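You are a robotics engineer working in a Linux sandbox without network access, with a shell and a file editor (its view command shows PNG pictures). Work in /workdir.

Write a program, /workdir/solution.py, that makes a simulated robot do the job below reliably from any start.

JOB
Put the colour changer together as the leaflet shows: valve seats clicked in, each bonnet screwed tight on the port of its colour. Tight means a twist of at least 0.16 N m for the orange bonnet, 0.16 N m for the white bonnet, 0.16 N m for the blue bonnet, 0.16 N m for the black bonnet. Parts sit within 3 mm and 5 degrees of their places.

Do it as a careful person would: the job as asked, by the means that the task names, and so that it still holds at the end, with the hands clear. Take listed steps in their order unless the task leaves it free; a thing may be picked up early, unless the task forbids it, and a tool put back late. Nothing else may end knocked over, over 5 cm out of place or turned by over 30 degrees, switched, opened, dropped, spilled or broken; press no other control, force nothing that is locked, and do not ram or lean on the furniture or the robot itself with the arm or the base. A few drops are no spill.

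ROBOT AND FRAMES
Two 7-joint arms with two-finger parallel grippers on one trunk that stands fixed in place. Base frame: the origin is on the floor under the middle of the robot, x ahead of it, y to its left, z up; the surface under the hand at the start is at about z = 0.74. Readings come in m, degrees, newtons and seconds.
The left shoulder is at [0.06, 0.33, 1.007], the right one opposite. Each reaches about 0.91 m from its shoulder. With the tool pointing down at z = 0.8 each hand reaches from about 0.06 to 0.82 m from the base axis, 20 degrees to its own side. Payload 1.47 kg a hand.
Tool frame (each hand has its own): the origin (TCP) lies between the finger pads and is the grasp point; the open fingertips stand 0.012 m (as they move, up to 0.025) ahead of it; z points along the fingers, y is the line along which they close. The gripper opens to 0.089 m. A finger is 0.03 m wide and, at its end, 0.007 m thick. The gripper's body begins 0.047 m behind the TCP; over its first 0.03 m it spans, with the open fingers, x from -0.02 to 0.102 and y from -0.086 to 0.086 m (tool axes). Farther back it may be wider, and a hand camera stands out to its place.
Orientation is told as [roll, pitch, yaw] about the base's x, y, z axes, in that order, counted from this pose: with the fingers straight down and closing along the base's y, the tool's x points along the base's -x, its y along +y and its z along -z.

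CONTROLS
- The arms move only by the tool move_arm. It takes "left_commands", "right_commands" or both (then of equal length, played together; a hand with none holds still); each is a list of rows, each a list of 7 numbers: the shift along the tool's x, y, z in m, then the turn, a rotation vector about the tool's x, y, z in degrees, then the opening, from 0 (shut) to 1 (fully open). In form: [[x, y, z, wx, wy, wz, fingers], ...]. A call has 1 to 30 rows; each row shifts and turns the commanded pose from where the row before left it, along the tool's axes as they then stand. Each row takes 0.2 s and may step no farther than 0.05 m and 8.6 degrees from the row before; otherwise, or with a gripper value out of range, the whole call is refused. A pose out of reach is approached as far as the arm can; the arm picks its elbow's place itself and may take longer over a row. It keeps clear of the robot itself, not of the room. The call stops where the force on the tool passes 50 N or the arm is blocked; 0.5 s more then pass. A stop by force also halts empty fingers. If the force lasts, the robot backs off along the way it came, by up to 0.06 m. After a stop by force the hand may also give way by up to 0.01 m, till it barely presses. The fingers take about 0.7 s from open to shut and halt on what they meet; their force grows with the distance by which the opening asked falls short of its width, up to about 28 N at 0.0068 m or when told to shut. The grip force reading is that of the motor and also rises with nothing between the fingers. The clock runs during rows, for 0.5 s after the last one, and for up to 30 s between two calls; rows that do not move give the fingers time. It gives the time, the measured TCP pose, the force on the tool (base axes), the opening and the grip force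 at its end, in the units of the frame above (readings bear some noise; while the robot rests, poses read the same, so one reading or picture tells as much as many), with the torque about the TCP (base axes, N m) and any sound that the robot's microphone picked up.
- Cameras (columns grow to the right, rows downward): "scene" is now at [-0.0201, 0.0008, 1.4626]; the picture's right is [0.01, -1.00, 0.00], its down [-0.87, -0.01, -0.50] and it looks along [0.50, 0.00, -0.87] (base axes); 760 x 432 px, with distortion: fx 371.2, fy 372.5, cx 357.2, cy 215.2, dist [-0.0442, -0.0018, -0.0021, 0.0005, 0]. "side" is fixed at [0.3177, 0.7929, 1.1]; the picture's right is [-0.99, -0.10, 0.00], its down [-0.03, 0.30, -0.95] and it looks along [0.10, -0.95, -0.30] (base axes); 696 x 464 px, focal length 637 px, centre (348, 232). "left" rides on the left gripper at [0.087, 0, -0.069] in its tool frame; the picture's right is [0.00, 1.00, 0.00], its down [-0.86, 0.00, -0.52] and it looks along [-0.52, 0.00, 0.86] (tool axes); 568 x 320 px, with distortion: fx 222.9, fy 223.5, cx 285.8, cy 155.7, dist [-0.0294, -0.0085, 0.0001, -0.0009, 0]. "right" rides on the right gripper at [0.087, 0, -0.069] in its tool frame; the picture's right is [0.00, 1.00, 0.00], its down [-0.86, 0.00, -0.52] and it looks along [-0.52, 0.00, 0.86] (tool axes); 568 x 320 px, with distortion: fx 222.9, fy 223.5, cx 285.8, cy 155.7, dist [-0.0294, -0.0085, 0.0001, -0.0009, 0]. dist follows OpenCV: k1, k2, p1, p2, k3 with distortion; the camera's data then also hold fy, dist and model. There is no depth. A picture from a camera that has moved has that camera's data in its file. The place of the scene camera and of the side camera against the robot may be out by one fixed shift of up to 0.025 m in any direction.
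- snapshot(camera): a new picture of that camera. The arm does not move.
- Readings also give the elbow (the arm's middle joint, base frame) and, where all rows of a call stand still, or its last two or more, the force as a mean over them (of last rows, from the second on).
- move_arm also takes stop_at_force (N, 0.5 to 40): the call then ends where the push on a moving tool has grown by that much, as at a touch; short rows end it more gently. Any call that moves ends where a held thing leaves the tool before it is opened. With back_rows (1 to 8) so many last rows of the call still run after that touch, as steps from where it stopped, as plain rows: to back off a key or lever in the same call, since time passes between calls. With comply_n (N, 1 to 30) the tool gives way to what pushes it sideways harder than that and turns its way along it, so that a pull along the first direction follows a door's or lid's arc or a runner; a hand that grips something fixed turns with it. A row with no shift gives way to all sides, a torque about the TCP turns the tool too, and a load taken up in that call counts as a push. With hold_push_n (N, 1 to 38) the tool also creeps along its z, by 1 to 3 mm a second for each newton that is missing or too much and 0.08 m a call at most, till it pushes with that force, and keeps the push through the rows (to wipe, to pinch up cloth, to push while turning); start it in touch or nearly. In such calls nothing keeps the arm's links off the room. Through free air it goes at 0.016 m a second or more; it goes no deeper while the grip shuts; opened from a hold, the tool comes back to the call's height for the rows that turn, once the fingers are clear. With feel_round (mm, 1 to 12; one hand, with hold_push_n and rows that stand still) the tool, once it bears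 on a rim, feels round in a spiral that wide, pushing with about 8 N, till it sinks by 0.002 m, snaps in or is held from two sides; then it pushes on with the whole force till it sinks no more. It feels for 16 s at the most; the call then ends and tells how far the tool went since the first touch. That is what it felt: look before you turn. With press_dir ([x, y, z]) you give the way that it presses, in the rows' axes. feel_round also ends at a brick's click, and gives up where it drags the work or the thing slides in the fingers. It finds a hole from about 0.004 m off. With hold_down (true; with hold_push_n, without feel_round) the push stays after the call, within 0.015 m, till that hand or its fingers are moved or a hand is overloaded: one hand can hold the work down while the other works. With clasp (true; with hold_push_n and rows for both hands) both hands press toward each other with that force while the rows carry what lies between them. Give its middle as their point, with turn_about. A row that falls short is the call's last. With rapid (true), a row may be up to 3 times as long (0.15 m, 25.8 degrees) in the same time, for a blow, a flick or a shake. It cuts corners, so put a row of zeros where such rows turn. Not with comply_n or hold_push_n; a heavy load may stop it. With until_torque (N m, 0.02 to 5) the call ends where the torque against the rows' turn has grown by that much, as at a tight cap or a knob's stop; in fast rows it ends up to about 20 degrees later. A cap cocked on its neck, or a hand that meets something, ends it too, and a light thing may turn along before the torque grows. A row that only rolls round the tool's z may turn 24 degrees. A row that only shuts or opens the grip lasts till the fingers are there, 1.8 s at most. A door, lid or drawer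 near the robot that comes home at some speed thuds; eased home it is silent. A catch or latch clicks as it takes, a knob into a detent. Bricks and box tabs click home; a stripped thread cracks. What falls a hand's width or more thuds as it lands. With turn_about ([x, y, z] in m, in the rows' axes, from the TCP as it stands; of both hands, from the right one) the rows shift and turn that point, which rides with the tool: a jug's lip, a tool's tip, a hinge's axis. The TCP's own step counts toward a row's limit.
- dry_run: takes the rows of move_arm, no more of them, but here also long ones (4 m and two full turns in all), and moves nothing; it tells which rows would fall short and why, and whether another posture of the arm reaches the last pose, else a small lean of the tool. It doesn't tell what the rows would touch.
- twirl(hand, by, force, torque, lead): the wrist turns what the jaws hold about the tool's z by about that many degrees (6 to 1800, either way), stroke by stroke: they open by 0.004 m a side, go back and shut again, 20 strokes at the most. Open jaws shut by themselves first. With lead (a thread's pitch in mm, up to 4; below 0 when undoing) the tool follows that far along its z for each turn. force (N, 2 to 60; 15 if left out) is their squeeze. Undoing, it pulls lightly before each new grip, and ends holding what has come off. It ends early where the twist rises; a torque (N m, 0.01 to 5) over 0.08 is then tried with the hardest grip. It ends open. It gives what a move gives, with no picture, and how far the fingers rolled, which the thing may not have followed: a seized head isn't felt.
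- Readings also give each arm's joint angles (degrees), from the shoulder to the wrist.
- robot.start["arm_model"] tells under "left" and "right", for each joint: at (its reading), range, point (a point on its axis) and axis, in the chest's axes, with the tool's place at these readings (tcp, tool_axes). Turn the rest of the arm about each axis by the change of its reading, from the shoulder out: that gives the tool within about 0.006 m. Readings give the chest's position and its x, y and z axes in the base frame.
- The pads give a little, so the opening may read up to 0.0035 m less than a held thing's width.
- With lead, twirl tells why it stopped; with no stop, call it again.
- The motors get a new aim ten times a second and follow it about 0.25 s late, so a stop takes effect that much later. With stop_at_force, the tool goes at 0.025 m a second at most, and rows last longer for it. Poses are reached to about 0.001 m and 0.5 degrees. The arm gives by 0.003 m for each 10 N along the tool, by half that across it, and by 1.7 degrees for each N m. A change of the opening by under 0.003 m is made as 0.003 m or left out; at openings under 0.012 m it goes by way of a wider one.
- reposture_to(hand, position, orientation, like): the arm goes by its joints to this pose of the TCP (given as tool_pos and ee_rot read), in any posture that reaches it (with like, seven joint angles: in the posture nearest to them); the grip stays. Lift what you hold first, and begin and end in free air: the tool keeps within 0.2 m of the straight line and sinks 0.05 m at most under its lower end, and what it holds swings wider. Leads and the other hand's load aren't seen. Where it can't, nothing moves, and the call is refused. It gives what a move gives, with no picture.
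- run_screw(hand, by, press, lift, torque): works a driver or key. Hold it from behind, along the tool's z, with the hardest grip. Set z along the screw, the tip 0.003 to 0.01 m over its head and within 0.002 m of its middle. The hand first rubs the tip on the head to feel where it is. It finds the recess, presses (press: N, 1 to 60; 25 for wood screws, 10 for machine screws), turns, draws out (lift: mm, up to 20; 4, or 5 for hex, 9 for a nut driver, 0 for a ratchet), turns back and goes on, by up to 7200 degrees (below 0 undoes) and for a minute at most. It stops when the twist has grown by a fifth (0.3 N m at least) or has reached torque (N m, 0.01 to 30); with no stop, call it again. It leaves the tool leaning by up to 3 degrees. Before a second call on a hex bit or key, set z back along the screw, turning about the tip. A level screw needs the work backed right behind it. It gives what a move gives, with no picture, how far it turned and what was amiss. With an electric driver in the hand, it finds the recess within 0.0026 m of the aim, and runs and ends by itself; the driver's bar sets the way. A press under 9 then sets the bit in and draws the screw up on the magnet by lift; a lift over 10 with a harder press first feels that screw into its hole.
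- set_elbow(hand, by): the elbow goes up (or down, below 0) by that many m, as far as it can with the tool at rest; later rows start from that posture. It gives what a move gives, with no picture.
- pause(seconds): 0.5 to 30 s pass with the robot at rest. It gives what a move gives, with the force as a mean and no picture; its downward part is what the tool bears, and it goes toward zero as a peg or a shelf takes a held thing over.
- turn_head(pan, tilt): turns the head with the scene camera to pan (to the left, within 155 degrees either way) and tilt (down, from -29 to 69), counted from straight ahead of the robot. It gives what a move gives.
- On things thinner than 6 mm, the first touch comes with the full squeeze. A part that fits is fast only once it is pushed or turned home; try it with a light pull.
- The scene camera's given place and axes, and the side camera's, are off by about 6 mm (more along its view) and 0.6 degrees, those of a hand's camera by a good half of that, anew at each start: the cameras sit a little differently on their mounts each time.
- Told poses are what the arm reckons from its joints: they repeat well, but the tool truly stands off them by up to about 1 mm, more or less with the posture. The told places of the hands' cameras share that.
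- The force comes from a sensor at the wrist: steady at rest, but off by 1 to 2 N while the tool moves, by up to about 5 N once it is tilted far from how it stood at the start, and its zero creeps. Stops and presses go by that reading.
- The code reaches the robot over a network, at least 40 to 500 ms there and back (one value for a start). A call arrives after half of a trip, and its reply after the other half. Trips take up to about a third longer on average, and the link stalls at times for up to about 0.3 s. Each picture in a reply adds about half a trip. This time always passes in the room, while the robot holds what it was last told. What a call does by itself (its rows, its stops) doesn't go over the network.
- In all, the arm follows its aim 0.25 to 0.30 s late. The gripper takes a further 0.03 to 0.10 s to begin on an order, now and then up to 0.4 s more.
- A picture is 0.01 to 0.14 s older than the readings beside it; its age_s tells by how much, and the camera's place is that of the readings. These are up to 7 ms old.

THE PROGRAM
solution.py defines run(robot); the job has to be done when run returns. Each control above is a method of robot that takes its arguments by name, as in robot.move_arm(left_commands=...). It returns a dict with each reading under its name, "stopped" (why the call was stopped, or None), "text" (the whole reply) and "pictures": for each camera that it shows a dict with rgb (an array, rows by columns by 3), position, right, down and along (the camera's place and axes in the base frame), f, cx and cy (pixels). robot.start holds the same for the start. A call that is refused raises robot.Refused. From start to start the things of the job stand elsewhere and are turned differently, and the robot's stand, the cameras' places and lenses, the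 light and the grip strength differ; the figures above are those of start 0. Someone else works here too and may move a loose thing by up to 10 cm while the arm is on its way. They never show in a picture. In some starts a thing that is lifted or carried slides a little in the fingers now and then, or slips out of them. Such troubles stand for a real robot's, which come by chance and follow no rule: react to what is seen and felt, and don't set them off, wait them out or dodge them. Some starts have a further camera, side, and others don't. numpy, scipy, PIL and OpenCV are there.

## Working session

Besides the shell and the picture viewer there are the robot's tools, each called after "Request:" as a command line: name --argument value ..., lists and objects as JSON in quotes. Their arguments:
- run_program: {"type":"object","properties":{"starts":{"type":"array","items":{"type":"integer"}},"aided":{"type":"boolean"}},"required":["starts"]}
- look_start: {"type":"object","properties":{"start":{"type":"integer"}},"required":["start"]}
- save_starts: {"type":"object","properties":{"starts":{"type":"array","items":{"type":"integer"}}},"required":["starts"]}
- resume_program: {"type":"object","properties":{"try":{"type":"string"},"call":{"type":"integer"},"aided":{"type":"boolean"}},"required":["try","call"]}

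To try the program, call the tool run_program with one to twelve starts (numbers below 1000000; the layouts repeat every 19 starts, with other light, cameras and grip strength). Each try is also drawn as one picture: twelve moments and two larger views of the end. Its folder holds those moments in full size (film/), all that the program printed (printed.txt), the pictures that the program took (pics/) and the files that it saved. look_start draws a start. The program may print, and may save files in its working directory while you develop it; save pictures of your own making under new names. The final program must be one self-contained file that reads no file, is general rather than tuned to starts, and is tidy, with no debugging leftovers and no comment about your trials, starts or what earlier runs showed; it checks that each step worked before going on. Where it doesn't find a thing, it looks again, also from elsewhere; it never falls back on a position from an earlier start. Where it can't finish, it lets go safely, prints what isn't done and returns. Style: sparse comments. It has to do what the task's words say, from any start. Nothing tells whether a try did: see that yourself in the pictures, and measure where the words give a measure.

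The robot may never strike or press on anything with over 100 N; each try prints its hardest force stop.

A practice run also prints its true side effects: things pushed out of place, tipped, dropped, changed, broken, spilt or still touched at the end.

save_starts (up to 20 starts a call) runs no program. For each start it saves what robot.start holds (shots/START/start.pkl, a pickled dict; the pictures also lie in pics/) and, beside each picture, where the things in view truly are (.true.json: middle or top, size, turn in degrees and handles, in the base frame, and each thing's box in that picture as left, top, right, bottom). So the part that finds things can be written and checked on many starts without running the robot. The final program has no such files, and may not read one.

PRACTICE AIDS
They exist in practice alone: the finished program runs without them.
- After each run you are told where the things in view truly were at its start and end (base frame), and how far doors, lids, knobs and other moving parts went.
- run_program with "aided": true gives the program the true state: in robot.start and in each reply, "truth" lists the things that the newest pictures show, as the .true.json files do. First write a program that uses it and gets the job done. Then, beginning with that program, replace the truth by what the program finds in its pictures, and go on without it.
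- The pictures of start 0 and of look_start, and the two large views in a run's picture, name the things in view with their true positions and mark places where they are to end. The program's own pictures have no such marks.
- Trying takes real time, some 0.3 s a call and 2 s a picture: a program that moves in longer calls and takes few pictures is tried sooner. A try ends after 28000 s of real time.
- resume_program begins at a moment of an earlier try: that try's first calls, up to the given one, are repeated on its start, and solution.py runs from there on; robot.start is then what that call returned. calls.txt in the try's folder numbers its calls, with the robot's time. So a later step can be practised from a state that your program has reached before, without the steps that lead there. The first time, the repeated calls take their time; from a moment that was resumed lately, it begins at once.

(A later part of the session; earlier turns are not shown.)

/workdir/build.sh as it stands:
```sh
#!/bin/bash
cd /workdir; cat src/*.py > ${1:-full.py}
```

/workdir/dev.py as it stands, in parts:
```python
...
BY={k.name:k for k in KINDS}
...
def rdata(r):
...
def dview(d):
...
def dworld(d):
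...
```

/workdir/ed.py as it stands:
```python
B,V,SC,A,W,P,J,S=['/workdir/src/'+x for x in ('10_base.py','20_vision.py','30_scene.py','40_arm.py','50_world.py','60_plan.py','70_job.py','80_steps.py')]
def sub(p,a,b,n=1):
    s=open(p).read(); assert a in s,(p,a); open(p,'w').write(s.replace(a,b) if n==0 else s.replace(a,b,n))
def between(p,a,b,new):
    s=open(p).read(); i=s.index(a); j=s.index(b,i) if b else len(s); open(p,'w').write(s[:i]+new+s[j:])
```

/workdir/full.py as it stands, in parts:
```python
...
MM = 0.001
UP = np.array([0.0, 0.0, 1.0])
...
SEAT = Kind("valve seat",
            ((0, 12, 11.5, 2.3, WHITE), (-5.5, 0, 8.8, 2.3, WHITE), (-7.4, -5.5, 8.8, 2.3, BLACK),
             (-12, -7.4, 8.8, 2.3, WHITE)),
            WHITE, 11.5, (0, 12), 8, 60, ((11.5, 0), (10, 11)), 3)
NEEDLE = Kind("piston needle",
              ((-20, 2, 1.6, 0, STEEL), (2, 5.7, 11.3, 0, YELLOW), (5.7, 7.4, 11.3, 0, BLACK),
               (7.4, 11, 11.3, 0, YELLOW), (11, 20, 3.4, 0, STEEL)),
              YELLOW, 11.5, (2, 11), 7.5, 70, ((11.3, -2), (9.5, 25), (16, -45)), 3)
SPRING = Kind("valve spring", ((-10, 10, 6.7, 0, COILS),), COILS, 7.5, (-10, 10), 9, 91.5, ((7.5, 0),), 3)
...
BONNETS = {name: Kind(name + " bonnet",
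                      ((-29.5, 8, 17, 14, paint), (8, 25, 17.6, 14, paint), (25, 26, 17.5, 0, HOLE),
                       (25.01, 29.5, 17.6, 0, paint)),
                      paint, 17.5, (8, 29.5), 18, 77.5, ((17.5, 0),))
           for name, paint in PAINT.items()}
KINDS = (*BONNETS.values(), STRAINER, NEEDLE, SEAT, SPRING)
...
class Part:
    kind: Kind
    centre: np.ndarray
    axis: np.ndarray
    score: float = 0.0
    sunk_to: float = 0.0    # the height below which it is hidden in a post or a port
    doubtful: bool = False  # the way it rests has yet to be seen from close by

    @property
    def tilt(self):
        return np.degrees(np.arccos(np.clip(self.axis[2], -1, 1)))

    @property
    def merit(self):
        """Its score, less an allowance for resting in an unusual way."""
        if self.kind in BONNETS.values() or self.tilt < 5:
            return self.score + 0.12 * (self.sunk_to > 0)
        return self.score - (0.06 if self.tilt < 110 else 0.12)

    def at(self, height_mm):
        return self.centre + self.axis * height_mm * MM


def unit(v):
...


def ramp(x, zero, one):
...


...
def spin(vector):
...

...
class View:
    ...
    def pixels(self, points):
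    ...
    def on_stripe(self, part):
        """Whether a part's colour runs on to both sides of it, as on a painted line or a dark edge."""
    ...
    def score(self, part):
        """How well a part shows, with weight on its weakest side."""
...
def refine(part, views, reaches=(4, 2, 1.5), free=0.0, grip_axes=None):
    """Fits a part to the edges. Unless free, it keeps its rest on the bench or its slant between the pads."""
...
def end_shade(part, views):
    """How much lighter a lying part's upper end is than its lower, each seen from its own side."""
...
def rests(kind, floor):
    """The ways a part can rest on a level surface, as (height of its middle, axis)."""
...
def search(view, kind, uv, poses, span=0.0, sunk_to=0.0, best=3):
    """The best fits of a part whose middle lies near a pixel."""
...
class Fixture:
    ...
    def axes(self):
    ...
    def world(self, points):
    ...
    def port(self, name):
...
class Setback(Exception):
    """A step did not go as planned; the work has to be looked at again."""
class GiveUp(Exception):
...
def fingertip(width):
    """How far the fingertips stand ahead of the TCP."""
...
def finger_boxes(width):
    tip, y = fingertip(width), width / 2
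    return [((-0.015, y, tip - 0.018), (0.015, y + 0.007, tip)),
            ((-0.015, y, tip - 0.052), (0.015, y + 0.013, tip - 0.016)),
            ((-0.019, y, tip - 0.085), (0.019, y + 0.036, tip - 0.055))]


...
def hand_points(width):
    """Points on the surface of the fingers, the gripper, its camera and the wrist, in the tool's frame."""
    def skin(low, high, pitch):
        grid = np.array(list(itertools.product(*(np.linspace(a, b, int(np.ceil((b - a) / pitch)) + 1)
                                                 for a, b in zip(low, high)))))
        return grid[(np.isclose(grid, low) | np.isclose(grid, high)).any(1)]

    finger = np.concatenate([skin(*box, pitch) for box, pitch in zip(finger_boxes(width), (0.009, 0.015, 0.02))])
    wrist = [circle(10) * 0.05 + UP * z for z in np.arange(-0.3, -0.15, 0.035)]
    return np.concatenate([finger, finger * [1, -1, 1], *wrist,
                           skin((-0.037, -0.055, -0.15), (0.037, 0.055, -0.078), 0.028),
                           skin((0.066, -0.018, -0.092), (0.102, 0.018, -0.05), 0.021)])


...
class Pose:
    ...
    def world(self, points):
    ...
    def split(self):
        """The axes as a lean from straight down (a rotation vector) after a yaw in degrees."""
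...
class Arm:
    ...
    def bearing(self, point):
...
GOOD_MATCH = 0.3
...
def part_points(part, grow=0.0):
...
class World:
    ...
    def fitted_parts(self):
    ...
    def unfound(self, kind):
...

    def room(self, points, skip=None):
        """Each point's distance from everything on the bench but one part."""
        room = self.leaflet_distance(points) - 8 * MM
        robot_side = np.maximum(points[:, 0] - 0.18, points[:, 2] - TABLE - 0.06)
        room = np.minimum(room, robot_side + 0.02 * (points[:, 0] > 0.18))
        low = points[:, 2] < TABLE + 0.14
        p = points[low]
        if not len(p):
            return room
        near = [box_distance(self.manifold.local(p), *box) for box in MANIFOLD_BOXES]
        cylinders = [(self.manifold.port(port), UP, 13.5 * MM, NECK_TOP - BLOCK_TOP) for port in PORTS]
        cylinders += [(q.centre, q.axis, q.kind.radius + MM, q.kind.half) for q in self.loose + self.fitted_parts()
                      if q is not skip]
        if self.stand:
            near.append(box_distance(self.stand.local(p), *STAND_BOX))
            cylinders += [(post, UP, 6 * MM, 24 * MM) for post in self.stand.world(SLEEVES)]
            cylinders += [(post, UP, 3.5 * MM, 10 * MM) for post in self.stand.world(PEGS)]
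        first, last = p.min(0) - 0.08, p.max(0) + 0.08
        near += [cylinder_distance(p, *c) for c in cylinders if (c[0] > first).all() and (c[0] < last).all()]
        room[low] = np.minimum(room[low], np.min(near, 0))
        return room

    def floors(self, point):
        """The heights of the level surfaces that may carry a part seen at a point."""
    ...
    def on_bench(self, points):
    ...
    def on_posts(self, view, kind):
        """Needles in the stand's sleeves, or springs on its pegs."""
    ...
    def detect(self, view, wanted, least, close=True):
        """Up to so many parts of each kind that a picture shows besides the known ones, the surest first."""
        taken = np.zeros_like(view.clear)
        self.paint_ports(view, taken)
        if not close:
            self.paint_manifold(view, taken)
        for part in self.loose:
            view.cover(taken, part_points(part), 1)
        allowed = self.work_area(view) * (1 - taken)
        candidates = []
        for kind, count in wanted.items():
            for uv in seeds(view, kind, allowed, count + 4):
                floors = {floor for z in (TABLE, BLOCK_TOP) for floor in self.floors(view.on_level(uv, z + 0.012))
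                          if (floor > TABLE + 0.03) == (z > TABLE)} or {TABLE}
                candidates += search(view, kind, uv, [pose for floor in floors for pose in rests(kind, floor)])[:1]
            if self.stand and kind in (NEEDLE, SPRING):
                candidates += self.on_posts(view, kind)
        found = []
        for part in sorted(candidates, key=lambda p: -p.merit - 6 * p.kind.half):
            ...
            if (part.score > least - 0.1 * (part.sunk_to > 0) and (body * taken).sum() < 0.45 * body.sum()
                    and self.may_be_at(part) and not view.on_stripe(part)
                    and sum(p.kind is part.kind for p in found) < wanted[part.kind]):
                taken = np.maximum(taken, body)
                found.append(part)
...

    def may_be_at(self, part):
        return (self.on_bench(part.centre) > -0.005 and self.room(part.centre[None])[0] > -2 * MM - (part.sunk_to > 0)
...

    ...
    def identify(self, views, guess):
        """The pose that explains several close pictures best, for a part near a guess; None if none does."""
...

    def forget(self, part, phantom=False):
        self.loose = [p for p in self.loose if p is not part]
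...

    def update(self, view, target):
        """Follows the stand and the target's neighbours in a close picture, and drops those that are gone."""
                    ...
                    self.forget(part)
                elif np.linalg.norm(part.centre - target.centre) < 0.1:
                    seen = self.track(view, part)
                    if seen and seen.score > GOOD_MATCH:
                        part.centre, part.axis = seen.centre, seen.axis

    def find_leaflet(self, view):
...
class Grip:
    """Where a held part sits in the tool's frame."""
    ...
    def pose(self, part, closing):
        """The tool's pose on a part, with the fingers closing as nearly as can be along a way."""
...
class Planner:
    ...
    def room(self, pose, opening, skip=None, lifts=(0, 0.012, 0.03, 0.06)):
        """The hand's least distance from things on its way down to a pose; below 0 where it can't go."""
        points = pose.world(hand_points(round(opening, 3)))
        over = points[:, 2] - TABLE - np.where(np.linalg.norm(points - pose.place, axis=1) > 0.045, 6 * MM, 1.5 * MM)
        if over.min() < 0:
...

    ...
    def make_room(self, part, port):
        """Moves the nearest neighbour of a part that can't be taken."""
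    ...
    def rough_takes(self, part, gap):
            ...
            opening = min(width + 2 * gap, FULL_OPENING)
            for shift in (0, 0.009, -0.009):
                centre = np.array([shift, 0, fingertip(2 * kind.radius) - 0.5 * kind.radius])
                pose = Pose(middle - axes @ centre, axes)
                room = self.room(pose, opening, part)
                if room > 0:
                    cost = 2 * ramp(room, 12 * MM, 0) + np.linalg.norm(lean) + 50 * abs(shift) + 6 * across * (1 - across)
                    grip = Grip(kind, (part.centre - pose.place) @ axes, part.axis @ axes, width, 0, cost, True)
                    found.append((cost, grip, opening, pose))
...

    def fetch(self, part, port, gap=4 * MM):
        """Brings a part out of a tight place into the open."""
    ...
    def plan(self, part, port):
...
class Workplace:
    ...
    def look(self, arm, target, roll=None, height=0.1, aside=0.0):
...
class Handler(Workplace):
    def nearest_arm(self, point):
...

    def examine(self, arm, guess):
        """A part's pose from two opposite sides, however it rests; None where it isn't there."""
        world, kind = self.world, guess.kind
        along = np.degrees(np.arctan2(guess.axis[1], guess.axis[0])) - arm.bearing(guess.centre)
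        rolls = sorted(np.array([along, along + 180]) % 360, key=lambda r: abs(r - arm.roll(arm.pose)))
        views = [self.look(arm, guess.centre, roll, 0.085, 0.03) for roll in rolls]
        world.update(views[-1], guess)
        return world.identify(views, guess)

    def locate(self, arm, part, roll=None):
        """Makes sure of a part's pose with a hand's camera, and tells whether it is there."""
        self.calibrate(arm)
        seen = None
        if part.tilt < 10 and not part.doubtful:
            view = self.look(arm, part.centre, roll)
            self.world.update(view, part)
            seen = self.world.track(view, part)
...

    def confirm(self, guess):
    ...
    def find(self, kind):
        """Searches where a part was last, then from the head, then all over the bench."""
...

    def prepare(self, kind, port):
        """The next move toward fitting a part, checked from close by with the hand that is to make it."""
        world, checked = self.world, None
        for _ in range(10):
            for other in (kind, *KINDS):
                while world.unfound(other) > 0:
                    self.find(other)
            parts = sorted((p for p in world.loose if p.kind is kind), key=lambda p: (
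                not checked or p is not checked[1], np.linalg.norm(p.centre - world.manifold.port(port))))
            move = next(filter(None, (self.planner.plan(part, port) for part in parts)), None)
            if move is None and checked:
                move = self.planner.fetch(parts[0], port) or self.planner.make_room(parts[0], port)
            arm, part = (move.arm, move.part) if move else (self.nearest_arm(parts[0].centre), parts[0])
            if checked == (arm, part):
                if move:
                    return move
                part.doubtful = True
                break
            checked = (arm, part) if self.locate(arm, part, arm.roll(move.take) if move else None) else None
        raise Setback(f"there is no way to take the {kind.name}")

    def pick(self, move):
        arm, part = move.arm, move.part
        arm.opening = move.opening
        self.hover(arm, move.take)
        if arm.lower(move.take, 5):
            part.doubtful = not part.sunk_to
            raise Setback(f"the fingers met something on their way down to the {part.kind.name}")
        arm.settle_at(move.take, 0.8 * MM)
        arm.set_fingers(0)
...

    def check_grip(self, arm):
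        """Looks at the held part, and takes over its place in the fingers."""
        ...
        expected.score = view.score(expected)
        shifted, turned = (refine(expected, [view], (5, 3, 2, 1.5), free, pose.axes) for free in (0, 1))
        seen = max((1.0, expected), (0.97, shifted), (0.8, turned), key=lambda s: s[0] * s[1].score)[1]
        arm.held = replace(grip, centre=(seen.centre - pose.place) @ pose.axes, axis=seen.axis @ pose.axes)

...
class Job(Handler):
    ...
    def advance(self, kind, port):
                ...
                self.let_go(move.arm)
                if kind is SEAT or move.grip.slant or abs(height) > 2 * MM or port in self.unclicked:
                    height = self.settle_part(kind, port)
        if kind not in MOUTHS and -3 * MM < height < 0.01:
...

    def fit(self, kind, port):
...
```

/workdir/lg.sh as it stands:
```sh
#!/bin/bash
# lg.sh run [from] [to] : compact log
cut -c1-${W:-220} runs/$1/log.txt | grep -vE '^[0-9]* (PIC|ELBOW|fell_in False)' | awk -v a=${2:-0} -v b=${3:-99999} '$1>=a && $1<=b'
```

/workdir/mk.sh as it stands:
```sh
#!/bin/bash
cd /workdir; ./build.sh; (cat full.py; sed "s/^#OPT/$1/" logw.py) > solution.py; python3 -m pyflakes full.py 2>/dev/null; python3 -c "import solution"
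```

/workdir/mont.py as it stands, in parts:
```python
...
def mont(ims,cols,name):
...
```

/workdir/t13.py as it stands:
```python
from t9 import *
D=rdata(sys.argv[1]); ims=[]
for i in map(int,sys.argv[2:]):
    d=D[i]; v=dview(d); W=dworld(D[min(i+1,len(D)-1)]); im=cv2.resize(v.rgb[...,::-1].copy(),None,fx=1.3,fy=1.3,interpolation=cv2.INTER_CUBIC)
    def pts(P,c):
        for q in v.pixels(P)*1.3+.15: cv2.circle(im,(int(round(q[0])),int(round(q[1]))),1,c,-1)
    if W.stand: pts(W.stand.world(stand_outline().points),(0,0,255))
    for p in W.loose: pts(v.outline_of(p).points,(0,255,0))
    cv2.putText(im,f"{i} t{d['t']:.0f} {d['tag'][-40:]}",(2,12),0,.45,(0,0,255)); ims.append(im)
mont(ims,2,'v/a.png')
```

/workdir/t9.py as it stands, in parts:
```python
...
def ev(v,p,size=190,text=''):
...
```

```bash
cd /workdir; cat > t14.py <<'E'
from t9 import *
# pairs of examine views
def pairs(run,kindname):
    D=rdata(run); out=[]; i=0
    while i<len(D)-1:
        if D[i]['tag'].endswith('examine/look') and D[i+1]['tag']==D[i]['tag']:
            d=D[i+1]; P=Pose(d['p'],d['R']); aim=P.world(np.array([-.03,0,.085])); aim2=Pose(D[i]['p'],D[i]['R']).world(np.array([-.03,0,.085]))
            mid=(d['p']+D[i]['p'])/2-UP*.085
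            T=[t for t in (d['truth'] or [])+(D[i]['truth'] or []) if t['name'] in BY and np.linalg.norm((np.array(t['centre'])-mid)[:2])<.025]
            if T:
                t=min(T,key=lambda t:np.linalg.norm((np.array(t['centre'])-mid)[:2]))
                if kindname in t['name']: out.append((run,i,t,D[i],d))
            i+=2
        else: i+=1
    return out
if __name__=='__main__':
    ims=[]
    for run in sys.argv[2:]:
        for r,i,t,a,b in pairs(run,sys.argv[1]):
            W=dworld(b); views=[dview(a),dview(b)]; k=BY[t['name']]; c=np.array(t['centre'])
            p=W.identify(views,Part(k,c+[.002,-.002,0],UP))
            ok=p is not None and np.linalg.norm(p.centre-c)<.004 and (abs(p.tilt-t['tilt'])<15 or k is SPRING and abs(180-p.tilt-t['tilt'])<15)
            print(r[-6:],i,k.name.split()[-1],'true',t['tilt'],c[2],'ok' if ok else 'BAD',p and f'{p.tilt:.0f} s{p.score:.2f} {((p.centre-c)*1000).round(1)}')
            if p is not None and (not ok or os.environ.get('ALL')): ims+=[ev(v,p,150,f'{i} {t["tilt"]}>{p.tilt:.0f}') for v in views]
    if ims: mont(ims[:48],8,'v/a.png')
E
ALL=1 python3 t14.py spring 021_start9 021_start7 021_start4
```

```text
start9 80 spring true 90 0.757 ok 90 s0.36 [0.6 0.8 0.4]
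start9 82 spring true 90 0.757 BAD 0 s0.42 [-0.3  0.8  1.1]
start9 86 spring true 90 0.757 ok 90 s0.30 [-0.4  0.2  0.3]
start9 88 spring true 90 0.757 BAD 0 s0.43 [-0.8  0.7  1.1]
start9 92 spring true 90 0.757 ok 90 s0.32 [0.1 0.7 0.6]
start9 94 spring true 90 0.757 ok 90 s0.42 [0.6 0.6 0.4]
start9 97 spring true 90 0.747 ok 90 s0.24 [-0.   0.7  0.4]
start9 99 spring true 90 0.747 BAD 12 s0.43 [ 0.8 -0.   0.5]
start9 102 spring true 90 0.747 BAD 0 s0.41 [-1.3  0.   2.9]
start9 106 spring true 90 0.747 ok 90 s0.34 [0.1 1.1 0. ]
start9 108 spring true 90 0.747 BAD 2 s0.49 [-0.6  1.2 -0.2]
start9 111 spring true 90 0.747 ok 90 s0.37 [-0.   0.3  0.1]
start9 113 spring true 90 0.747 ok 90 s0.44 [0.8 0.4 0.4]
start7 86 spring true 0 0.75 ok 0 s0.32 [ 0.7 -1.4 -0.4]
start7 89 spring true 0 0.75 BAD 22 s0.39 [3.9 0.3 0.3]
start7 93 spring true 90 0.757 ok 101 s0.44 [0.2 1.  0.1]
start7 95 spring true 90 0.757 ok 90 s0.39 [ 0.5  0.5 -0.6]
start7 100 spring true 0 0.76 ok 0 s0.30 [ 0.8  0.1 -2. ]
start7 104 spring true 0 0.75 BAD 90 s0.24 [ 7.5 -3.5 -2.4]
start7 107 spring true 0 0.75 ok 0 s0.34 [ 1.8 -0.4 -0.2]
start7 110 spring true 0 0.75 BAD 15 s0.33 [ 3.6 -0.7  2.5]
start7 113 spring true 90 0.747 ok 90 s0.32 [0.6 0.6 0.5]
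start7 134 spring true 90 0.747 ok 90 s0.46 [-1.9  1.1  0.5]
start7 136 spring true 90 0.747 ok 90 s0.40 [-1.9  0.3  0.3]
start7 138 spring true 90 0.747 ok 90 s0.46 [-1.3  0.2  0.3]
start7 140 spring true 90 0.747 ok 90 s0.44 [-1.8  0.1  0.2]
start7 142 spring true 90 0.747 ok 90 s0.46 [-1.6 -0.1 -0.2]
start7 144 spring true 90 0.747 ok 90 s0.42 [-1.5  0.1  0.1]
start7 146 spring true 90 0.747 BAD 0 s0.38 [-2.   3.4  3. ]
start7 153 spring true 90 0.747 ok 90 s0.48 [-0.2 -0.5  0.2]
start7 155 spring true 90 0.747 ok 90 s0.48 [-0.9 -0.3  0.3]
start7 157 spring true 90 0.747 ok 90 s0.50 [-0.2 -0.9  0.1]
start7 159 spring true 90 0.747 ok 90 s0.47 [-0.8 -0.8  0.4]
start7 161 spring true 90 0.747 BAD 0 s0.37 [-0.5  1.6  3.1]
start7 165 spring true 90 0.747 ok 90 s0.37 [-0.8  0.8  0.1]
start7 167 spring true 90 0.747 BAD 90 s0.33 [-3.2  5.2  0.3]
start7 169 spring true 90 0.747 ok 90 s0.39 [-1.5  0.7 -0.1]
start4 41 spring true 0 0.75 ok 0 s0.36 [ 0.8 -1.1 -0.9]
start4 44 spring true 0 0.75 ok 0 s0.49 [ 1.1  0.5 -0.7]
```

View /workdir/v/a.png

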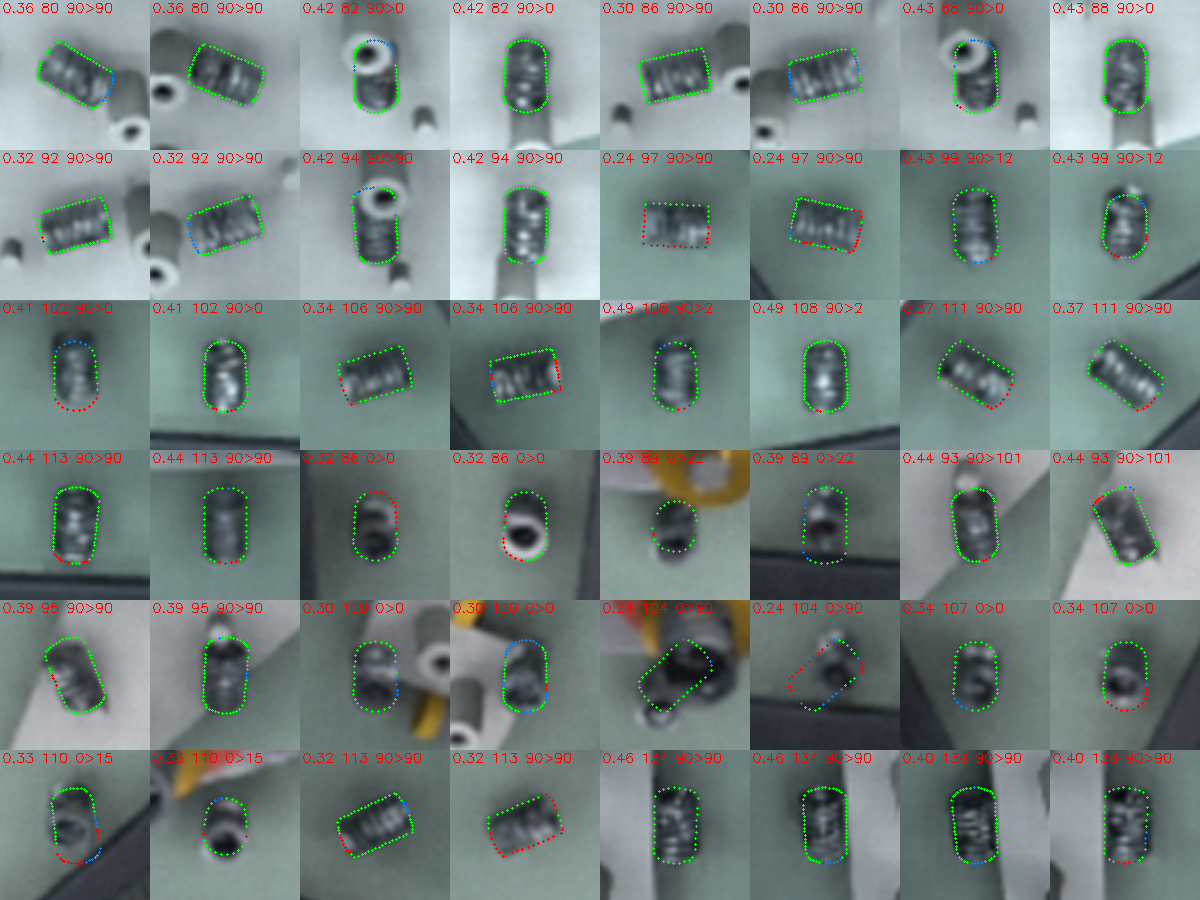

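```bash
cd /workdir
cat > /tmp/e.py <<'E'
import sys; sys.path.insert(0,'/workdir')
from ed import *
sub(A,"((-0.019, y, tip - 0.085), (0.019, y + 0.036, tip - 0.055))]","((-0.019, y, tip - 0.085), (0.019, y + 0.04, tip - 0.055))]")
sub(A,"skin((0.066, -0.018, -0.092), (0.102, 0.018, -0.05), 0.021)","skin((-0.02, -0.022, -0.092), (0.102, 0.022, -0.047), 0.016)")
sub(B,"""seen from close by
""","""seen from close by
    bumped: tuple = ()      # tool poses in which the hand met something on its way to it
""")
sub(W,"""                    and self.may_be_at(part) and not view.on_stripe(part)
""","""                    and self.may_be_at(part) and not view.on_stripe(part)
                    and all(k is not part.kind or np.linalg.norm(p - part.centre) > 0.012 for k, p in self.phantoms)
""")
between(W,"    def may_be_at(","    def forget(",'''    def may_be_at(self, part, skip=None):
        if part.sunk_to:
            return True
        return (self.on_bench(part.centre) > -0.005 and self.room(part.centre[None], skip)[0] > -2 * MM
                and part_points(part)[:, 2].min() > min(self.floors(part.centre)) - 2 * MM)

    def hidden(self, part, eye):
        sight = part.centre + np.outer(np.arange(0.02, 0.12, 0.005), unit(eye - part.centre))
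        return self.room(sight, part).min() < 2 * MM

    def track(self, view, part, span=0.013):
        """A known part's place in a close picture, or None where it doesn't show there."""
        turns = (0,) if abs(part.axis[2]) > 0.95 else (0, 0.25, -0.25)
        found = search(view, part.kind, view.pixels(part.centre),
                       [(part.centre[2], spin(UP * turn) @ part.axis) for turn in turns], span, part.sunk_to, 1)
        if found and found[0].score > (0.13 if part.kind is SPRING else 0.2) and self.may_be_at(found[0], part):
            return found[0]
        return None

    def identify(self, views, guess):
        """The pose that explains several close pictures best, for a part near a guess; None if none does."""
        kind = guess.kind
        poses = [pose for floor in self.floors(guess.centre) for pose in rests(kind, floor)]
        options = [p for view in views for p in search(view, kind, view.pixels(guess.centre), poses, 0.013, best=4)]
        options += [Part(kind, p.centre, -p.axis) for p in options if abs(p.axis[2]) < 0.3 and kind is not SPRING]
        if self.stand and kind in (NEEDLE, SPRING):
            options += [p for p in self.on_posts(views[0], kind) if np.linalg.norm(p.centre - guess.centre) < 0.02]
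        options = [refine(p, views) for p in options]
        options = sorted((p for p in options if self.may_be_at(p, guess)), key=lambda p: -p.merit)
        if not options:
            return None
        best = options[0]
        askew = max((refine(p, views, free=1) for p in options[:4]), key=lambda p: p.score * self.may_be_at(p, guess))
        if askew.score > 1.2 * best.score and self.may_be_at(askew, guess):
            best = askew
        if kind in BONNETS.values() and abs(best.axis[2]) < 0.3 and end_shade(best, views) < -0.1:
            best = refine(Part(kind, best.centre, -best.axis), views)
        return best if best.score > 0.22 else None

    def doubt(self, part):
        if not part.doubtful and not part.sunk_to:
            part.doubtful, self.last_seen[part.kind] = True, part.centre

''')
sub(W,"""                elif np.linalg.norm(part.centre - target.centre) < 0.1:
                    seen = self.track(view, part)
                    if seen and seen.score > GOOD_MATCH:
                        part.centre, part.axis = seen.centre, seen.axis
""","""                elif np.linalg.norm(part.centre - target.centre) < 0.1 and not self.hidden(part, view.place):
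                    seen = self.track(view, part)
                    if seen and seen.score > GOOD_MATCH:
                        part.centre, part.axis = seen.centre, seen.axis
                    elif not seen or seen.score < 0.24:
                        self.doubt(part)
""")
# planner
sub(P,"""        points = pose.world(hand_points(round(opening, 3)))
""","""        if skip and any(np.linalg.norm(pose.place - p.place) < 0.01
                        and np.abs(np.diag(pose.axes.T @ p.axes)).min() > 0.96 for p in skip.bumped):
            return -1.0
        points = pose.world(hand_points(round(opening, 3)))
""")
sub(P,"""            for shift in (0, 0.009, -0.009):
                centre = np.array([shift, 0, fingertip(2 * kind.radius) - 0.5 * kind.radius])
""","""            for depth, shift in itertools.product((0.5, -0.4) if across > 0.95 else (0.5,), (0, 8, -8, 12, -12)):
                centre = np.array([shift * MM, 0, fingertip(width) - depth * kind.radius])
""")
sub(P,"""                    cost = 2 * ramp(room, 12 * MM, 0) + np.linalg.norm(lean) + 50 * abs(shift) + 6 * across * (1 - across)
""","""                    cost = (2 * ramp(room, 12 * MM, 0) + np.linalg.norm(lean) + 0.08 * abs(shift) + 2 * (depth < 0)
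                            + 6 * across * (1 - across))
""")
between(S,"    def examine(","    def locate(",'''    def examine(self, arm, guess):
        """A part's pose from three sides, however it rests; None where it isn't there."""
        world, views = self.world, []
        along = np.degrees(np.arctan2(guess.axis[1], guess.axis[0])) - arm.bearing(guess.centre)
        first = along % 180
        rolls = [first, first + 90, first + 180][::1 if arm.roll(arm.pose) < first + 90 else -1] + [(first + 270) % 360]
        for roll in rolls:
            views.append(self.look(arm, guess.centre, roll, 0.085, 0.03))
            open_views = [view for view in views if not world.hidden(guess, view.place)]
            if len(open_views) == 3:
                break
        views = open_views if len(open_views) > 1 else views
        world.update(views[-1], guess)
        return world.identify(views, guess)

''')
between(S,"    def prepare(","    def pick(",'''    def prepare(self, kind, port):
        """The next move toward fitting a part, checked from close by with the hand that is to make it."""
        world, checked, confirmed = self.world, None, []
        for _ in range(14):
            for other in (kind, *KINDS):
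                while world.unfound(other) > 0:
                    self.find(other)
            parts = sorted((p for p in world.loose if p.kind is kind), key=lambda p: (
                not checked or p is not checked[1], np.linalg.norm(p.centre - world.manifold.port(port))))
            move = next(filter(None, (self.planner.plan(part, port) for part in parts)), None)
            if move is None and checked:
                move = self.planner.fetch(parts[0], port) or self.planner.make_room(parts[0], port)
            arm, part = (move.arm, move.part) if move else (self.nearest_arm(parts[0].centre), parts[0])
            unsure = [p for p in world.loose if p.doubtful and p is not part and p not in confirmed
                      and np.linalg.norm(p.centre - part.centre) < 0.08]
            if checked != (arm, part):
                checked = (arm, part) if self.locate(arm, part, arm.roll(move.take) if move else None) else None
            elif unsure:
                confirmed.append(unsure[0])
                self.confirm(unsure[0])
            elif move:
                return move
            else:
                part.bumped = ()
                world.doubt(part)
                break
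        raise Setback(f"there is no way to take the {kind.name}")

''')
sub(S,"""            part.doubtful = not part.sunk_to
            raise Setback(f"the fingers met""","""            part.bumped += (move.take,)
            for other in self.world.loose:
                if np.linalg.norm(other.centre - part.centre) < 0.06:
                    self.world.doubt(other)
            raise Setback(f"the fingers met""")
between(S,"        shifted, turned = (refine","        arm.held = replace(grip, centre",'''        fits = [(1.0, expected)]
        for trust, free, slide in ((0.97, 0, 0), (0.8, 1, 0), *((0.7, 0, s) for s in (-12, -6, 6, 12))):
            start = replace(expected, centre=expected.centre + pose.axes[:, 0] * slide * MM)
            fits.append((trust, refine(start, [view], (5, 3, 2, 1.5), free, pose.axes)))
        seen = max(fits, key=lambda fit: fit[0] * fit[1].score)[1]
''')
sub(S,"""                if kind is SEAT or move.grip.slant or abs(height) > 2 * MM or port in self.unclicked:
                    height""","""                height""")
E
python3 /tmp/e.py; ./build.sh; python3 -m pyflakes full.py; cat t10.py; python3 t8.py 0 1 2 3 4 5 6 7 8 9 10 11 12 13 14 15 16 17 18 | cut -c1-250
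```

```text
from t9 import *
ims=[]
for r in sys.argv[1:]:
  for i,d in enumerate(rdata(r)):
    if d['tag'].endswith('check_grip'):
        v=dview(d); v.shadowed='spring' not in d['held'][0]; n,c,a=d['held']; pose=Pose(d['p'],d['R']); e=Part(BY[n],pose.world(c),pose.axes@a); e.score=v.score(e)
        q=refine(e,[v],(5,3,2,1.5),grip_axes=pose.axes); t=min([t for t in d['truth'] if t['name']==n],key=lambda t:np.linalg.norm(t['centre']-e.centre),default=None)
        if t: print(r,i,n,'exp',((e.centre-t['centre'])@pose.axes*1000).round(1),round(e.tilt),round(e.score,2),'fit',((q.centre-t['centre'])@pose.axes*1000).round(1),round(q.tilt),round(q.score,2),'true tilt',t['tilt'])
        ims+=[ev(v,e,190),ev(v,q,190)]
mont(ims[:48],8,'v/a.png')
0 [ 0.488 -0.04 ] r0(2) r0(1) r0(1) r0(2) r0(2) r0(2) r0(2) l0(3) l0(2) r0(0) r-45(1)r0(0) r70(1)r0(0) l-45(1)l0(0) l-45(1)l0(0) 4s worst 0.6
1 [0.638 0.11 ] l0(2) l0(1) l0(1) l0(1) l0(1) l0(1) l0(1) l0(1) l0(1) l0(0) l55(2)l0(0) r55(2)l0(0) l-45(3)l0(0) l55(2)l0(0) 5s worst 0.9
2 [0.538 0.11 ] l0(2) l0(1) r0(2) l0(1) l0(1) l0(1) l0(1) l0(1) l0(1) r0(0) r55(1)l0(1) r-90(4)r55(1)l0(0) l-90(2)r55(1)r0(0) r-45(1)r0(0) 8s worst 2.0
3 [ 0.638 -0.04 ] l0(2) l0(1) l0(1) l0(1) l0(1) r0(2) l0(1) l0(1) r0(1) r0(0) l70(1)l0(0) r-45(1)r0(0) r70(3)r0(0) r55(1)r0(0) 5s worst 0.6
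4 [0.638 0.06 ] l0(2) l0(1) l0(1) l0(1) l0(1) l0(1) l0(2) l0(1) l0(1) l0(0) l-45(1)l0(0) l55(1)l0(0) l-45(2)l0(0) l-45(1)l0(0) 5s worst 0.7
5 [0.588 0.01 ] l0(2) l0(1) l0(1) l0(1) l0(1) l0(2) l0(1) l0(1) l0(2) l0(1) l-45(1)l0(0) l-45(1)l0(0) l110(3)l55(1)l0(0) l55(1)l0(0) 5s worst 1.2
6 [0.488 0.01 ] l0(2) l0(1) l0(1) l0(1) l0(1) l0(1) l0(1) l0(2) l0(1) l0(1) r55(2)r0(0) r70(2)r0(0) l-45(1)l0(0) l90L(3)r-45(1)l0(0) 5s worst 1.0
7 [0.638 0.06 ] l0(2) l0(1) l0(1) l0(1) l0(1) l0(1) l0(1) l0(1) l0(1) l0(0) l70(3)l0(0) l-45(1)l0(0) l55(1)l0(0) l55(1)l0(0) 6s worst 1.2
8 [ 0.538 -0.04 ] l0(2) l0(1) l0(1) l0(1) l0(1) l0(1) l0(2) l0(1) l0(2) l0(0) l55(2)l0(0) r70(2)r0(0) r55(1)l0(0) r70(1)r0(0) 4s worst 0.7
9 [0.538 0.06 ] l0(3) l0(1) l0(1) l0(1) l0(1) l0(1) l0(1) l0(2) l0(1) l0(0) l55(1)l0(0) l-55(3)l0(0) r55(2)r0(0) r-55(1)r0(0) 4s worst 0.6
10 [0.638 0.11 ] l0(2) l0(1) l0(1) l0(1) l0(1) l0(1) l0(2) l0(1) l0(1) l0(0) l55(1)l0(0) l70(4)l0(0) l-45(1)l0(0) l55(1)l0(0) 4s worst 0.7
11 [0.488 0.01 ] r0(2) r0(1) r0(2) r0(1) r0(1) r0(2) r0(2) r0(2) r0(2) r0(0) r70(2)r0(0) r55(1)r0(0) l-45(2)l0(0) l-90(2)l-45(1)l0(0) 5s worst 1.2
12 [0.588 0.01 ] l0(2) l0(1) l0(1) l0(1) l0(1) l0(1) l0(1) l0(1) l0(1) l0(0) l-45(1)l0(0) l-45(1)l0(0) l-45(1)l0(0) r-45(2)r0(0) 4s worst 0.5
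13 [ 0.538 -0.04 ] l0(2) l0(1) l0(1) l0(1) l0(1) l0(2) l0(2) l0(1) l0(2) l0(0) r70(3)l0(0) r-45(1)r0(0) r70(2)r0(0) r-90(2)r-45(1)r0(0) 6s worst 1.3
14 [0.488 0.01 ] r0(2) r0(1) r0(1) r0(1) r0(1) r0(2) r0(2) r0(2) r0(2) r0(0) l-90(3)r70(2)l0(0) r-45(1)r0(0) r-45(1)r0(0) l70(3)r0(0) 6s worst 1.2
15 [0.588 0.06 ] l0(2) l0(1) l0(1) l0(1) l0(1) l0(1) l0(1) l0(1) l0(1) l0(0) l-45(1)l0(0) l55(2)l0(0) l55(1)l0(0) l55(2)l0(0) 5s worst 1.0
16 [0.588 0.06 ] l0(2) l0(1) l0(1) l0(1) l0(1) l0(1) l0(1) l0(1) l0(1) l0(0) l70(2)l0(0) l-45(3)l0(0) l-45(1)l0(0) l90(4)l-45(1)l0(0) 6s worst 1.8
17 [ 0.488 -0.04 ] l0(2) l0(1) l0(1) l0(1) l0(1) l0(1) l0(1) l0(1) l0(1) l0(0) l-45(2)l0(1) l55(3)l0(0) l55(2)l0(0) l70(2)l0(0) 5s worst 0.9
18 [0.588 0.01 ] l0(2) l0(1) l0(1) l0(1) l0(1) l0(1) l0(1) l0(1) l0(1) l0(0) l-45(1)l0(0) r-45(2)r0(0) l-45(1)l0(0) r70(1)r0(0) 4s worst 0.5
python3.13: No module named pyflakes
```

```bash
cd /workdir; cat > t10.py <<'E'
from t9 import *
ims=[]; E={}
class FA: pass
for r in sys.argv[1:]:
  for i,d in enumerate(rdata(r)):
    if d['tag'].endswith('check_grip'):
        v=dview(d); n,c,a=d['held']; pose=Pose(d['p'],d['R']); arm=FA(); arm.pose=pose; arm.held=Grip(BY[n],c,a,0,0)
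        h=FA(); h.hand_picture=lambda arm:v; e=arm.held.part(pose); Handler.check_grip(h,arm); q=arm.held.part(pose)
        t=min([t for t in d['truth'] if t['name']==n],key=lambda t:np.linalg.norm(t['centre']-e.centre),default=None)
        if not t: continue
        e0,e1=[((x.centre-t['centre'])@pose.axes*1000).round(1) for x in (e,q)]; E.setdefault(n.split()[-1],[]).append([np.linalg.norm(e0),np.linalg.norm(e1)])
        tl=min(abs(q.tilt-t['tilt']),abs(180-q.tilt-t['tilt']))
        if max(np.linalg.norm(e0),np.linalg.norm(e1))>2.2 or tl>5:
            q.score=v.score(q); e.score=v.score(e); print(r,i,n,'exp',e0,round(e.tilt),round(e.score,2),'fit',e1,round(q.tilt),round(q.score,2),'true tilt',t['tilt']); ims+=[ev(v,e,150),ev(v,q,150)]
for k,v in E.items(): print(k,len(v),np.percentile(v,[50,90],axis=0).round(1).tolist())
if ims: mont(ims[:48],8,'v/a.png')
E
python3 t10.py 019_start0 019_start2 019_start5 020_start1 020_start3 020_start6 021_start4 021_start7 021_start8 021_start9;  python3 t14.py needle 021_start9 021_start7 021_start4 | grep -c ok; python3 t14.py '' 021_start9 021_start7 021_start4 020_start6 | grep BAD
```

```text
019_start0 23 valve spring exp [-0.5 -0.1 -0.6] 0 0.35 fit [-2.3  0.3  0.5] 0 0.41 true tilt 1
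019_start0 48 blue bonnet exp [ 0.6 -0.3  0.3] 90 0.22 fit [-2.8 -0.7  1.6] 90 0.37 true tilt 90
019_start0 55 black bonnet exp [1.9 0.1 1.4] 0 0.24 fit [-0.2 -0.1  1.2] 0 0.33 true tilt 0
019_start2 30 valve spring exp [ 1.9 -0.1  1.2] 0 0.14 fit [0.9 0.3 0.2] 0 0.26 true tilt 0
019_start2 32 valve spring exp [ 1.5 -0.5  1.6] 0 0.13 fit [-0.3 -0.2  1.3] 0 0.26 true tilt 0
019_start5 26 valve spring exp [ 0.5  0.4 -0.2] 0 0.27 fit [0.  0.5 0.7] 8 0.44 true tilt 0
019_start5 28 valve spring exp [ 2.2 -0.4  0.7] 0 0.13 fit [-0.1  0.   0.9] 0 0.27 true tilt 1
019_start5 48 blue bonnet exp [0.3 0.4 2.4] 89 0.25 fit [-0.6  0.7  1.4] 89 0.26 true tilt 90
020_start6 25 valve spring exp [0.8 0.5 0.4] 0 0.27 fit [-1.7  0.3  1.9] 0 0.32 true tilt 0
020_start6 87 white bonnet exp [ 2.3 -0.3 -0.3] 0 0.22 fit [ 2.3 -0.3 -0.3] 0 0.22 true tilt 1
020_start6 95 black bonnet exp [1.5 0.  1.1] 90 0.23 fit [-1.   0.1  2.5] 90 0.26 true tilt 90
021_start4 8 valve seat exp [ 0.3 -0.6  0. ] 0 0.2 fit [-2.2 -1.   0.4] 0 0.28 true tilt 0
021_start4 25 piston needle exp [2.1 0.3 0.8] 0 0.32 fit [ 0.5  0.2 -0.1] 0 0.38 true tilt 3
021_start4 53 paint strainer exp [ 1.4  0.5 -4.2] 0 0.19 fit [-2.9  0.6 -0.1] 0 0.22 true tilt 13
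021_start7 84 valve spring exp [-0.4  0.2  1.1] 0 0.28 fit [-2.6 -0.1  2.3] 0 0.4 true tilt 1
021_start7 97 valve spring exp [ 0.9 -0.3  1.1] 0 0.18 fit [-1.  -0.8  0.3] 10 0.44 true tilt 178
021_start7 103 valve spring exp [-14.3  -0.    3. ] 0 0.07 fit [-2.8 -0.1  3.3] 0 0.44 true tilt 1
021_start8 22 valve seat exp [-1.2  0.4  0. ] 0 0.25 fit [-1.5  0.6  1.7] 0 0.3 true tilt 0
021_start8 28 piston needle exp [-0.3  0.  -2.9] 0 0.25 fit [-1.  -0.5  0.1] 0 0.33 true tilt 0
021_start8 30 valve spring exp [-0.2  0.   0.3] 0 0.36 fit [-1.2  0.1  2.4] 0 0.43 true tilt 1
021_start9 38 piston needle exp [ 0.2 -0.6  1.6] 0 0.25 fit [-1.3  0.7  1.8] 0 0.39 true tilt 1
021_start9 53 piston needle exp [-11.7   0.1   5.5] 0 0.25 fit [-11.7   0.1   5.5] 0 0.25 true tilt 160
021_start9 69 valve spring exp [ 0.4 -0.4  0.6] 0 0.21 fit [-0.7 -0.2  0.7] 6 0.49 true tilt 0
021_start9 115 valve spring exp [0.3 0.  0.3] 0 0.27 fit [-0.7  0.4  0.3] 7 0.45 true tilt 180
seat 31 [[0.9, 1.3], [1.5, 2.1]]
needle 31 [[1.0, 0.9], [2.0, 1.6]]
spring 25 [[1.2, 1.3], [2.2, 2.6]]
strainer 7 [[1.4, 1.3], [3.1, 2.5]]
bonnet 41 [[1.0, 1.0], [1.9, 1.7]]
1
start9 17 needle true 92 0.751 BAD None
start9 19 needle true 92 0.751 BAD None
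start9 21 needle true 92 0.751 BAD None
start9 25 needle true 135 0.756 BAD None
start9 33 needle true 135 0.756 BAD None
start9 36 needle true 92 0.751 BAD None
start9 43 needle true 135 0.756 BAD None
start9 45 needle true 135 0.756 BAD None
start9 47 needle true 135 0.756 BAD 65 s0.33 [11.1  0.7 -7.3]
start9 51 needle true 135 0.756 BAD None
start9 55 needle true 135 0.804 BAD None
start9 57 needle true 135 0.804 BAD None
start9 60 needle true 92 0.751 BAD None
start9 62 needle true 92 0.751 BAD None
start9 80 spring true 90 0.757 BAD None
start9 82 spring true 90 0.757 BAD None
start9 88 spring true 90 0.757 BAD None
start9 92 spring true 90 0.757 BAD None
start9 94 spring true 90 0.757 BAD None
start9 97 spring true 90 0.747 BAD None
start9 99 spring true 90 0.747 BAD None
start9 102 spring true 90 0.747 BAD None
start9 106 spring true 90 0.747 BAD None
start9 108 spring true 90 0.747 BAD None
start9 111 spring true 90 0.747 BAD None
start9 113 spring true 90 0.747 BAD None
start7 18 needle true 135 0.756 BAD None
start7 34 needle true 92 0.751 BAD None
start7 36 needle true 92 0.751 BAD None
start7 38 needle true 92 0.751 BAD None
start7 40 needle true 92 0.751 BAD None
start7 42 needle true 92 0.751 BAD None
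start7 44 needle true 92 0.751 BAD None
start7 46 needle true 92 0.751 BAD None
start7 49 needle true 135 0.756 BAD None
start7 51 needle true 135 0.756 BAD None
start7 53 needle true 135 0.756 BAD None
start7 55 needle true 135 0.756 BAD None
start7 57 needle true 135 0.756 BAD None
start7 59 needle true 135 0.756 BAD None
start7 61 needle true 135 0.756 BAD None
start7 63 needle true 135 0.756 BAD None
start7 65 needle true 135 0.756 BAD None
start7 67 needle true 135 0.756 BAD None
start7 69 needle true 135 0.756 BAD None
start7 72 strainer true 90 0.749 BAD None
start7 75 needle true 64 0.749 BAD None
start7 78 needle true 92 0.751 BAD None
start7 80 needle true 92 0.751 BAD None
start7 86 spring true 0 0.75 BAD None
start7 89 spring true 0 0.75 BAD None
start7 95 spring true 90 0.757 BAD 5 s0.28 [ 5.1 -3.7 -7.2]
start7 100 spring true 0 0.76 BAD 0 s0.26 [-1.2  4.8 -9.9]
start7 104 spring true 0 0.75 BAD 90 s0.23 [  9.6 -10.9  -2.6]
start7 107 spring true 0 0.75 BAD None
start7 110 spring true 0 0.75 BAD None
start7 113 spring true 90 0.747 BAD None
start7 126 needle true 0 0.81 BAD None
start7 134 spring true 90 0.747 BAD 0 s0.33 [-1.8  8.7 12.8]
start7 136 spring true 90 0.747 BAD 0 s0.30 [-2.   9.  13.1]
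start7 138 spring true 90 0.747 BAD 0 s0.34 [-2.2  7.7 12.7]
start7 140 spring true 90 0.747 BAD 0 s0.33 [-1.7  8.1 12.4]
start7 142 spring true 90 0.747 BAD 0 s0.35 [-2.4  8.5 12.6]
start7 144 spring true 90 0.747 BAD 0 s0.33 [-2.   8.8 12.3]
start7 146 spring true 90 0.747 BAD 0 s0.33 [-2.4  8.6 12.4]
start7 153 spring true 90 0.747 BAD 0 s0.36 [-1.5  7.5 12.2]
start7 155 spring true 90 0.747 BAD 0 s0.35 [-1.3  6.7 12. ]
start7 157 spring true 90 0.747 BAD 0 s0.36 [-1.6  7.  12.3]
start7 159 spring true 90 0.747 BAD 0 s0.34 [-1.2  6.5 11.9]
start7 161 spring true 90 0.747 BAD 0 s0.33 [-1.5  8.3 11.8]
start7 165 spring true 90 0.747 BAD 0 s0.24 [-0.2  4.3  3. ]
start7 167 spring true 90 0.747 BAD None
start7 169 spring true 90 0.747 BAD None
start4 17 needle true 64 0.749 BAD 61 s0.22 [ 3.3  4.4 10.2]
start4 21 needle true 64 0.749 BAD 59 s0.25 [2.3 4.6 9.8]
start4 23 needle true 92 0.751 BAD None
start4 41 spring true 0 0.75 BAD 18 s0.26 [-5.2  7.2 10.7]
start4 44 spring true 0 0.75 BAD None
start4 49 strainer true 90 0.749 BAD None
start4 51 strainer true 90 0.749 BAD None
start6 9 seat true 90 0.751 BAD None
start6 11 seat true 90 0.751 BAD None
start6 32 strainer true 90 0.749 BAD None
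start6 40 strainer true 90 0.749 BAD None
start6 43 bonnet true 90 0.757 BAD None
start6 48 bonnet true 90 0.758 BAD None
start6 51 bonnet true 90 0.758 BAD None
start6 56 spring true 0 0.832 BAD None
start6 63 spring true 0 0.832 BAD None
start6 66 bonnet true 90 0.758 BAD None
start6 72 bonnet true 90 0.758 BAD None
start6 74 bonnet true 90 0.758 BAD None
start6 78 bonnet true 180 0.769 BAD None
start6 80 bonnet true 180 0.769 BAD None
start6 83 bonnet true 90 0.758 BAD None
start6 88 bonnet true 90 0.757 BAD None
start6 96 bonnet true 90 0.758 BAD None
```

```bash
cd /workdir; cat > /tmp/e.py <<'E'
import sys; sys.path.insert(0,'/workdir')
from ed import *
sub(W,'''    def room(self, points, skip=None):
        """Each point's distance from everything on the bench but one part."""
''','''    def room(self, points, skip=None):
        """Each point's distance from everything on the bench but one part."""
        return self.distance(points, [part for part in self.loose if part is not skip])

    def distance(self, points, parts):
        """Each point's distance from the manifold, the leaflet, the stand, the robot and some parts."""
''')
sub(W,"""for q in self.loose + self.fitted_parts()
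                      if q is not skip]""","""for q in parts + self.fitted_parts()]""")
between(W,"    def may_be_at(","    def hidden(",'''    def may_be_at(self, part, skip=None):
        twins = [p for p in self.loose if p.kind is part.kind and p is not skip and not p.doubtful]
        return bool(part.sunk_to) or (
            self.on_bench(part.centre) > -0.005 and self.distance(part.centre[None], twins)[0] > -2 * MM
            and part_points(part)[:, 2].min() > min(self.floors(part.centre)) - 2 * MM)

''')
sub(S,"""        arm.held = replace(grip, centre=(seen.centre - pose.place)""","""        shift = seen.centre - expected.centre
        centre = expected.centre + shift * (0.5 + 0.5 * ramp(np.linalg.norm(shift), 3 * MM, 6 * MM))
        arm.held = replace(grip, centre=(centre - pose.place)""")
sub('/workdir/t14.py',"p=W.identify(","W.loose=[q for q in W.loose if q.kind is not k]; p=W.identify(")
E
python3 /tmp/e.py; python3 t10.py 019_start0 019_start2 019_start5 020_start1 020_start3 020_start6 021_start4 021_start7 021_start8 021_start9 | tail -5;  python3 t14.py '' 021_start9 021_start7 021_start4 020_start6 | grep BAD; ./mk.sh
```

```text
seat 31 [[0.9, 0.8], [1.5, 1.5]]
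needle 31 [[1.0, 0.9], [2.0, 1.6]]
spring 25 [[1.2, 1.1], [2.2, 1.7]]
strainer 7 [[1.4, 1.3], [3.1, 2.5]]
bonnet 41 [[1.0, 1.0], [1.9, 1.7]]
start9 45 needle true 135 0.756 BAD 65 s0.33 [ 9.2  2.7 -6.5]
start9 82 spring true 90 0.757 BAD 0 s0.42 [-0.3  0.8  1.1]
start9 88 spring true 90 0.757 BAD 0 s0.43 [-0.8  0.7  1.1]
start9 99 spring true 90 0.747 BAD 0 s0.32 [ 1.  -0.2  2.8]
start9 102 spring true 90 0.747 BAD 0 s0.41 [-1.3  0.   2.9]
start9 108 spring true 90 0.747 BAD 0 s0.37 [-2.6  1.7  2.9]
start7 89 spring true 0 0.75 BAD 22 s0.39 [3.9 0.3 0.3]
start7 104 spring true 0 0.75 BAD 90 s0.24 [ 7.5 -3.5 -2.4]
start7 110 spring true 0 0.75 BAD 15 s0.33 [ 3.6 -0.7  2.5]
start7 126 needle true 0 0.81 BAD None
start7 146 spring true 90 0.747 BAD 0 s0.38 [-2.   3.4  3. ]
start7 161 spring true 90 0.747 BAD 0 s0.37 [-0.5  1.6  3.1]
start7 167 spring true 90 0.747 BAD 90 s0.33 [-3.2  5.2  0.3]
start6 56 spring true 0 0.832 BAD 0 s0.24 [  1.7 -24.5 -34.2]
start6 63 spring true 0 0.832 BAD None
```

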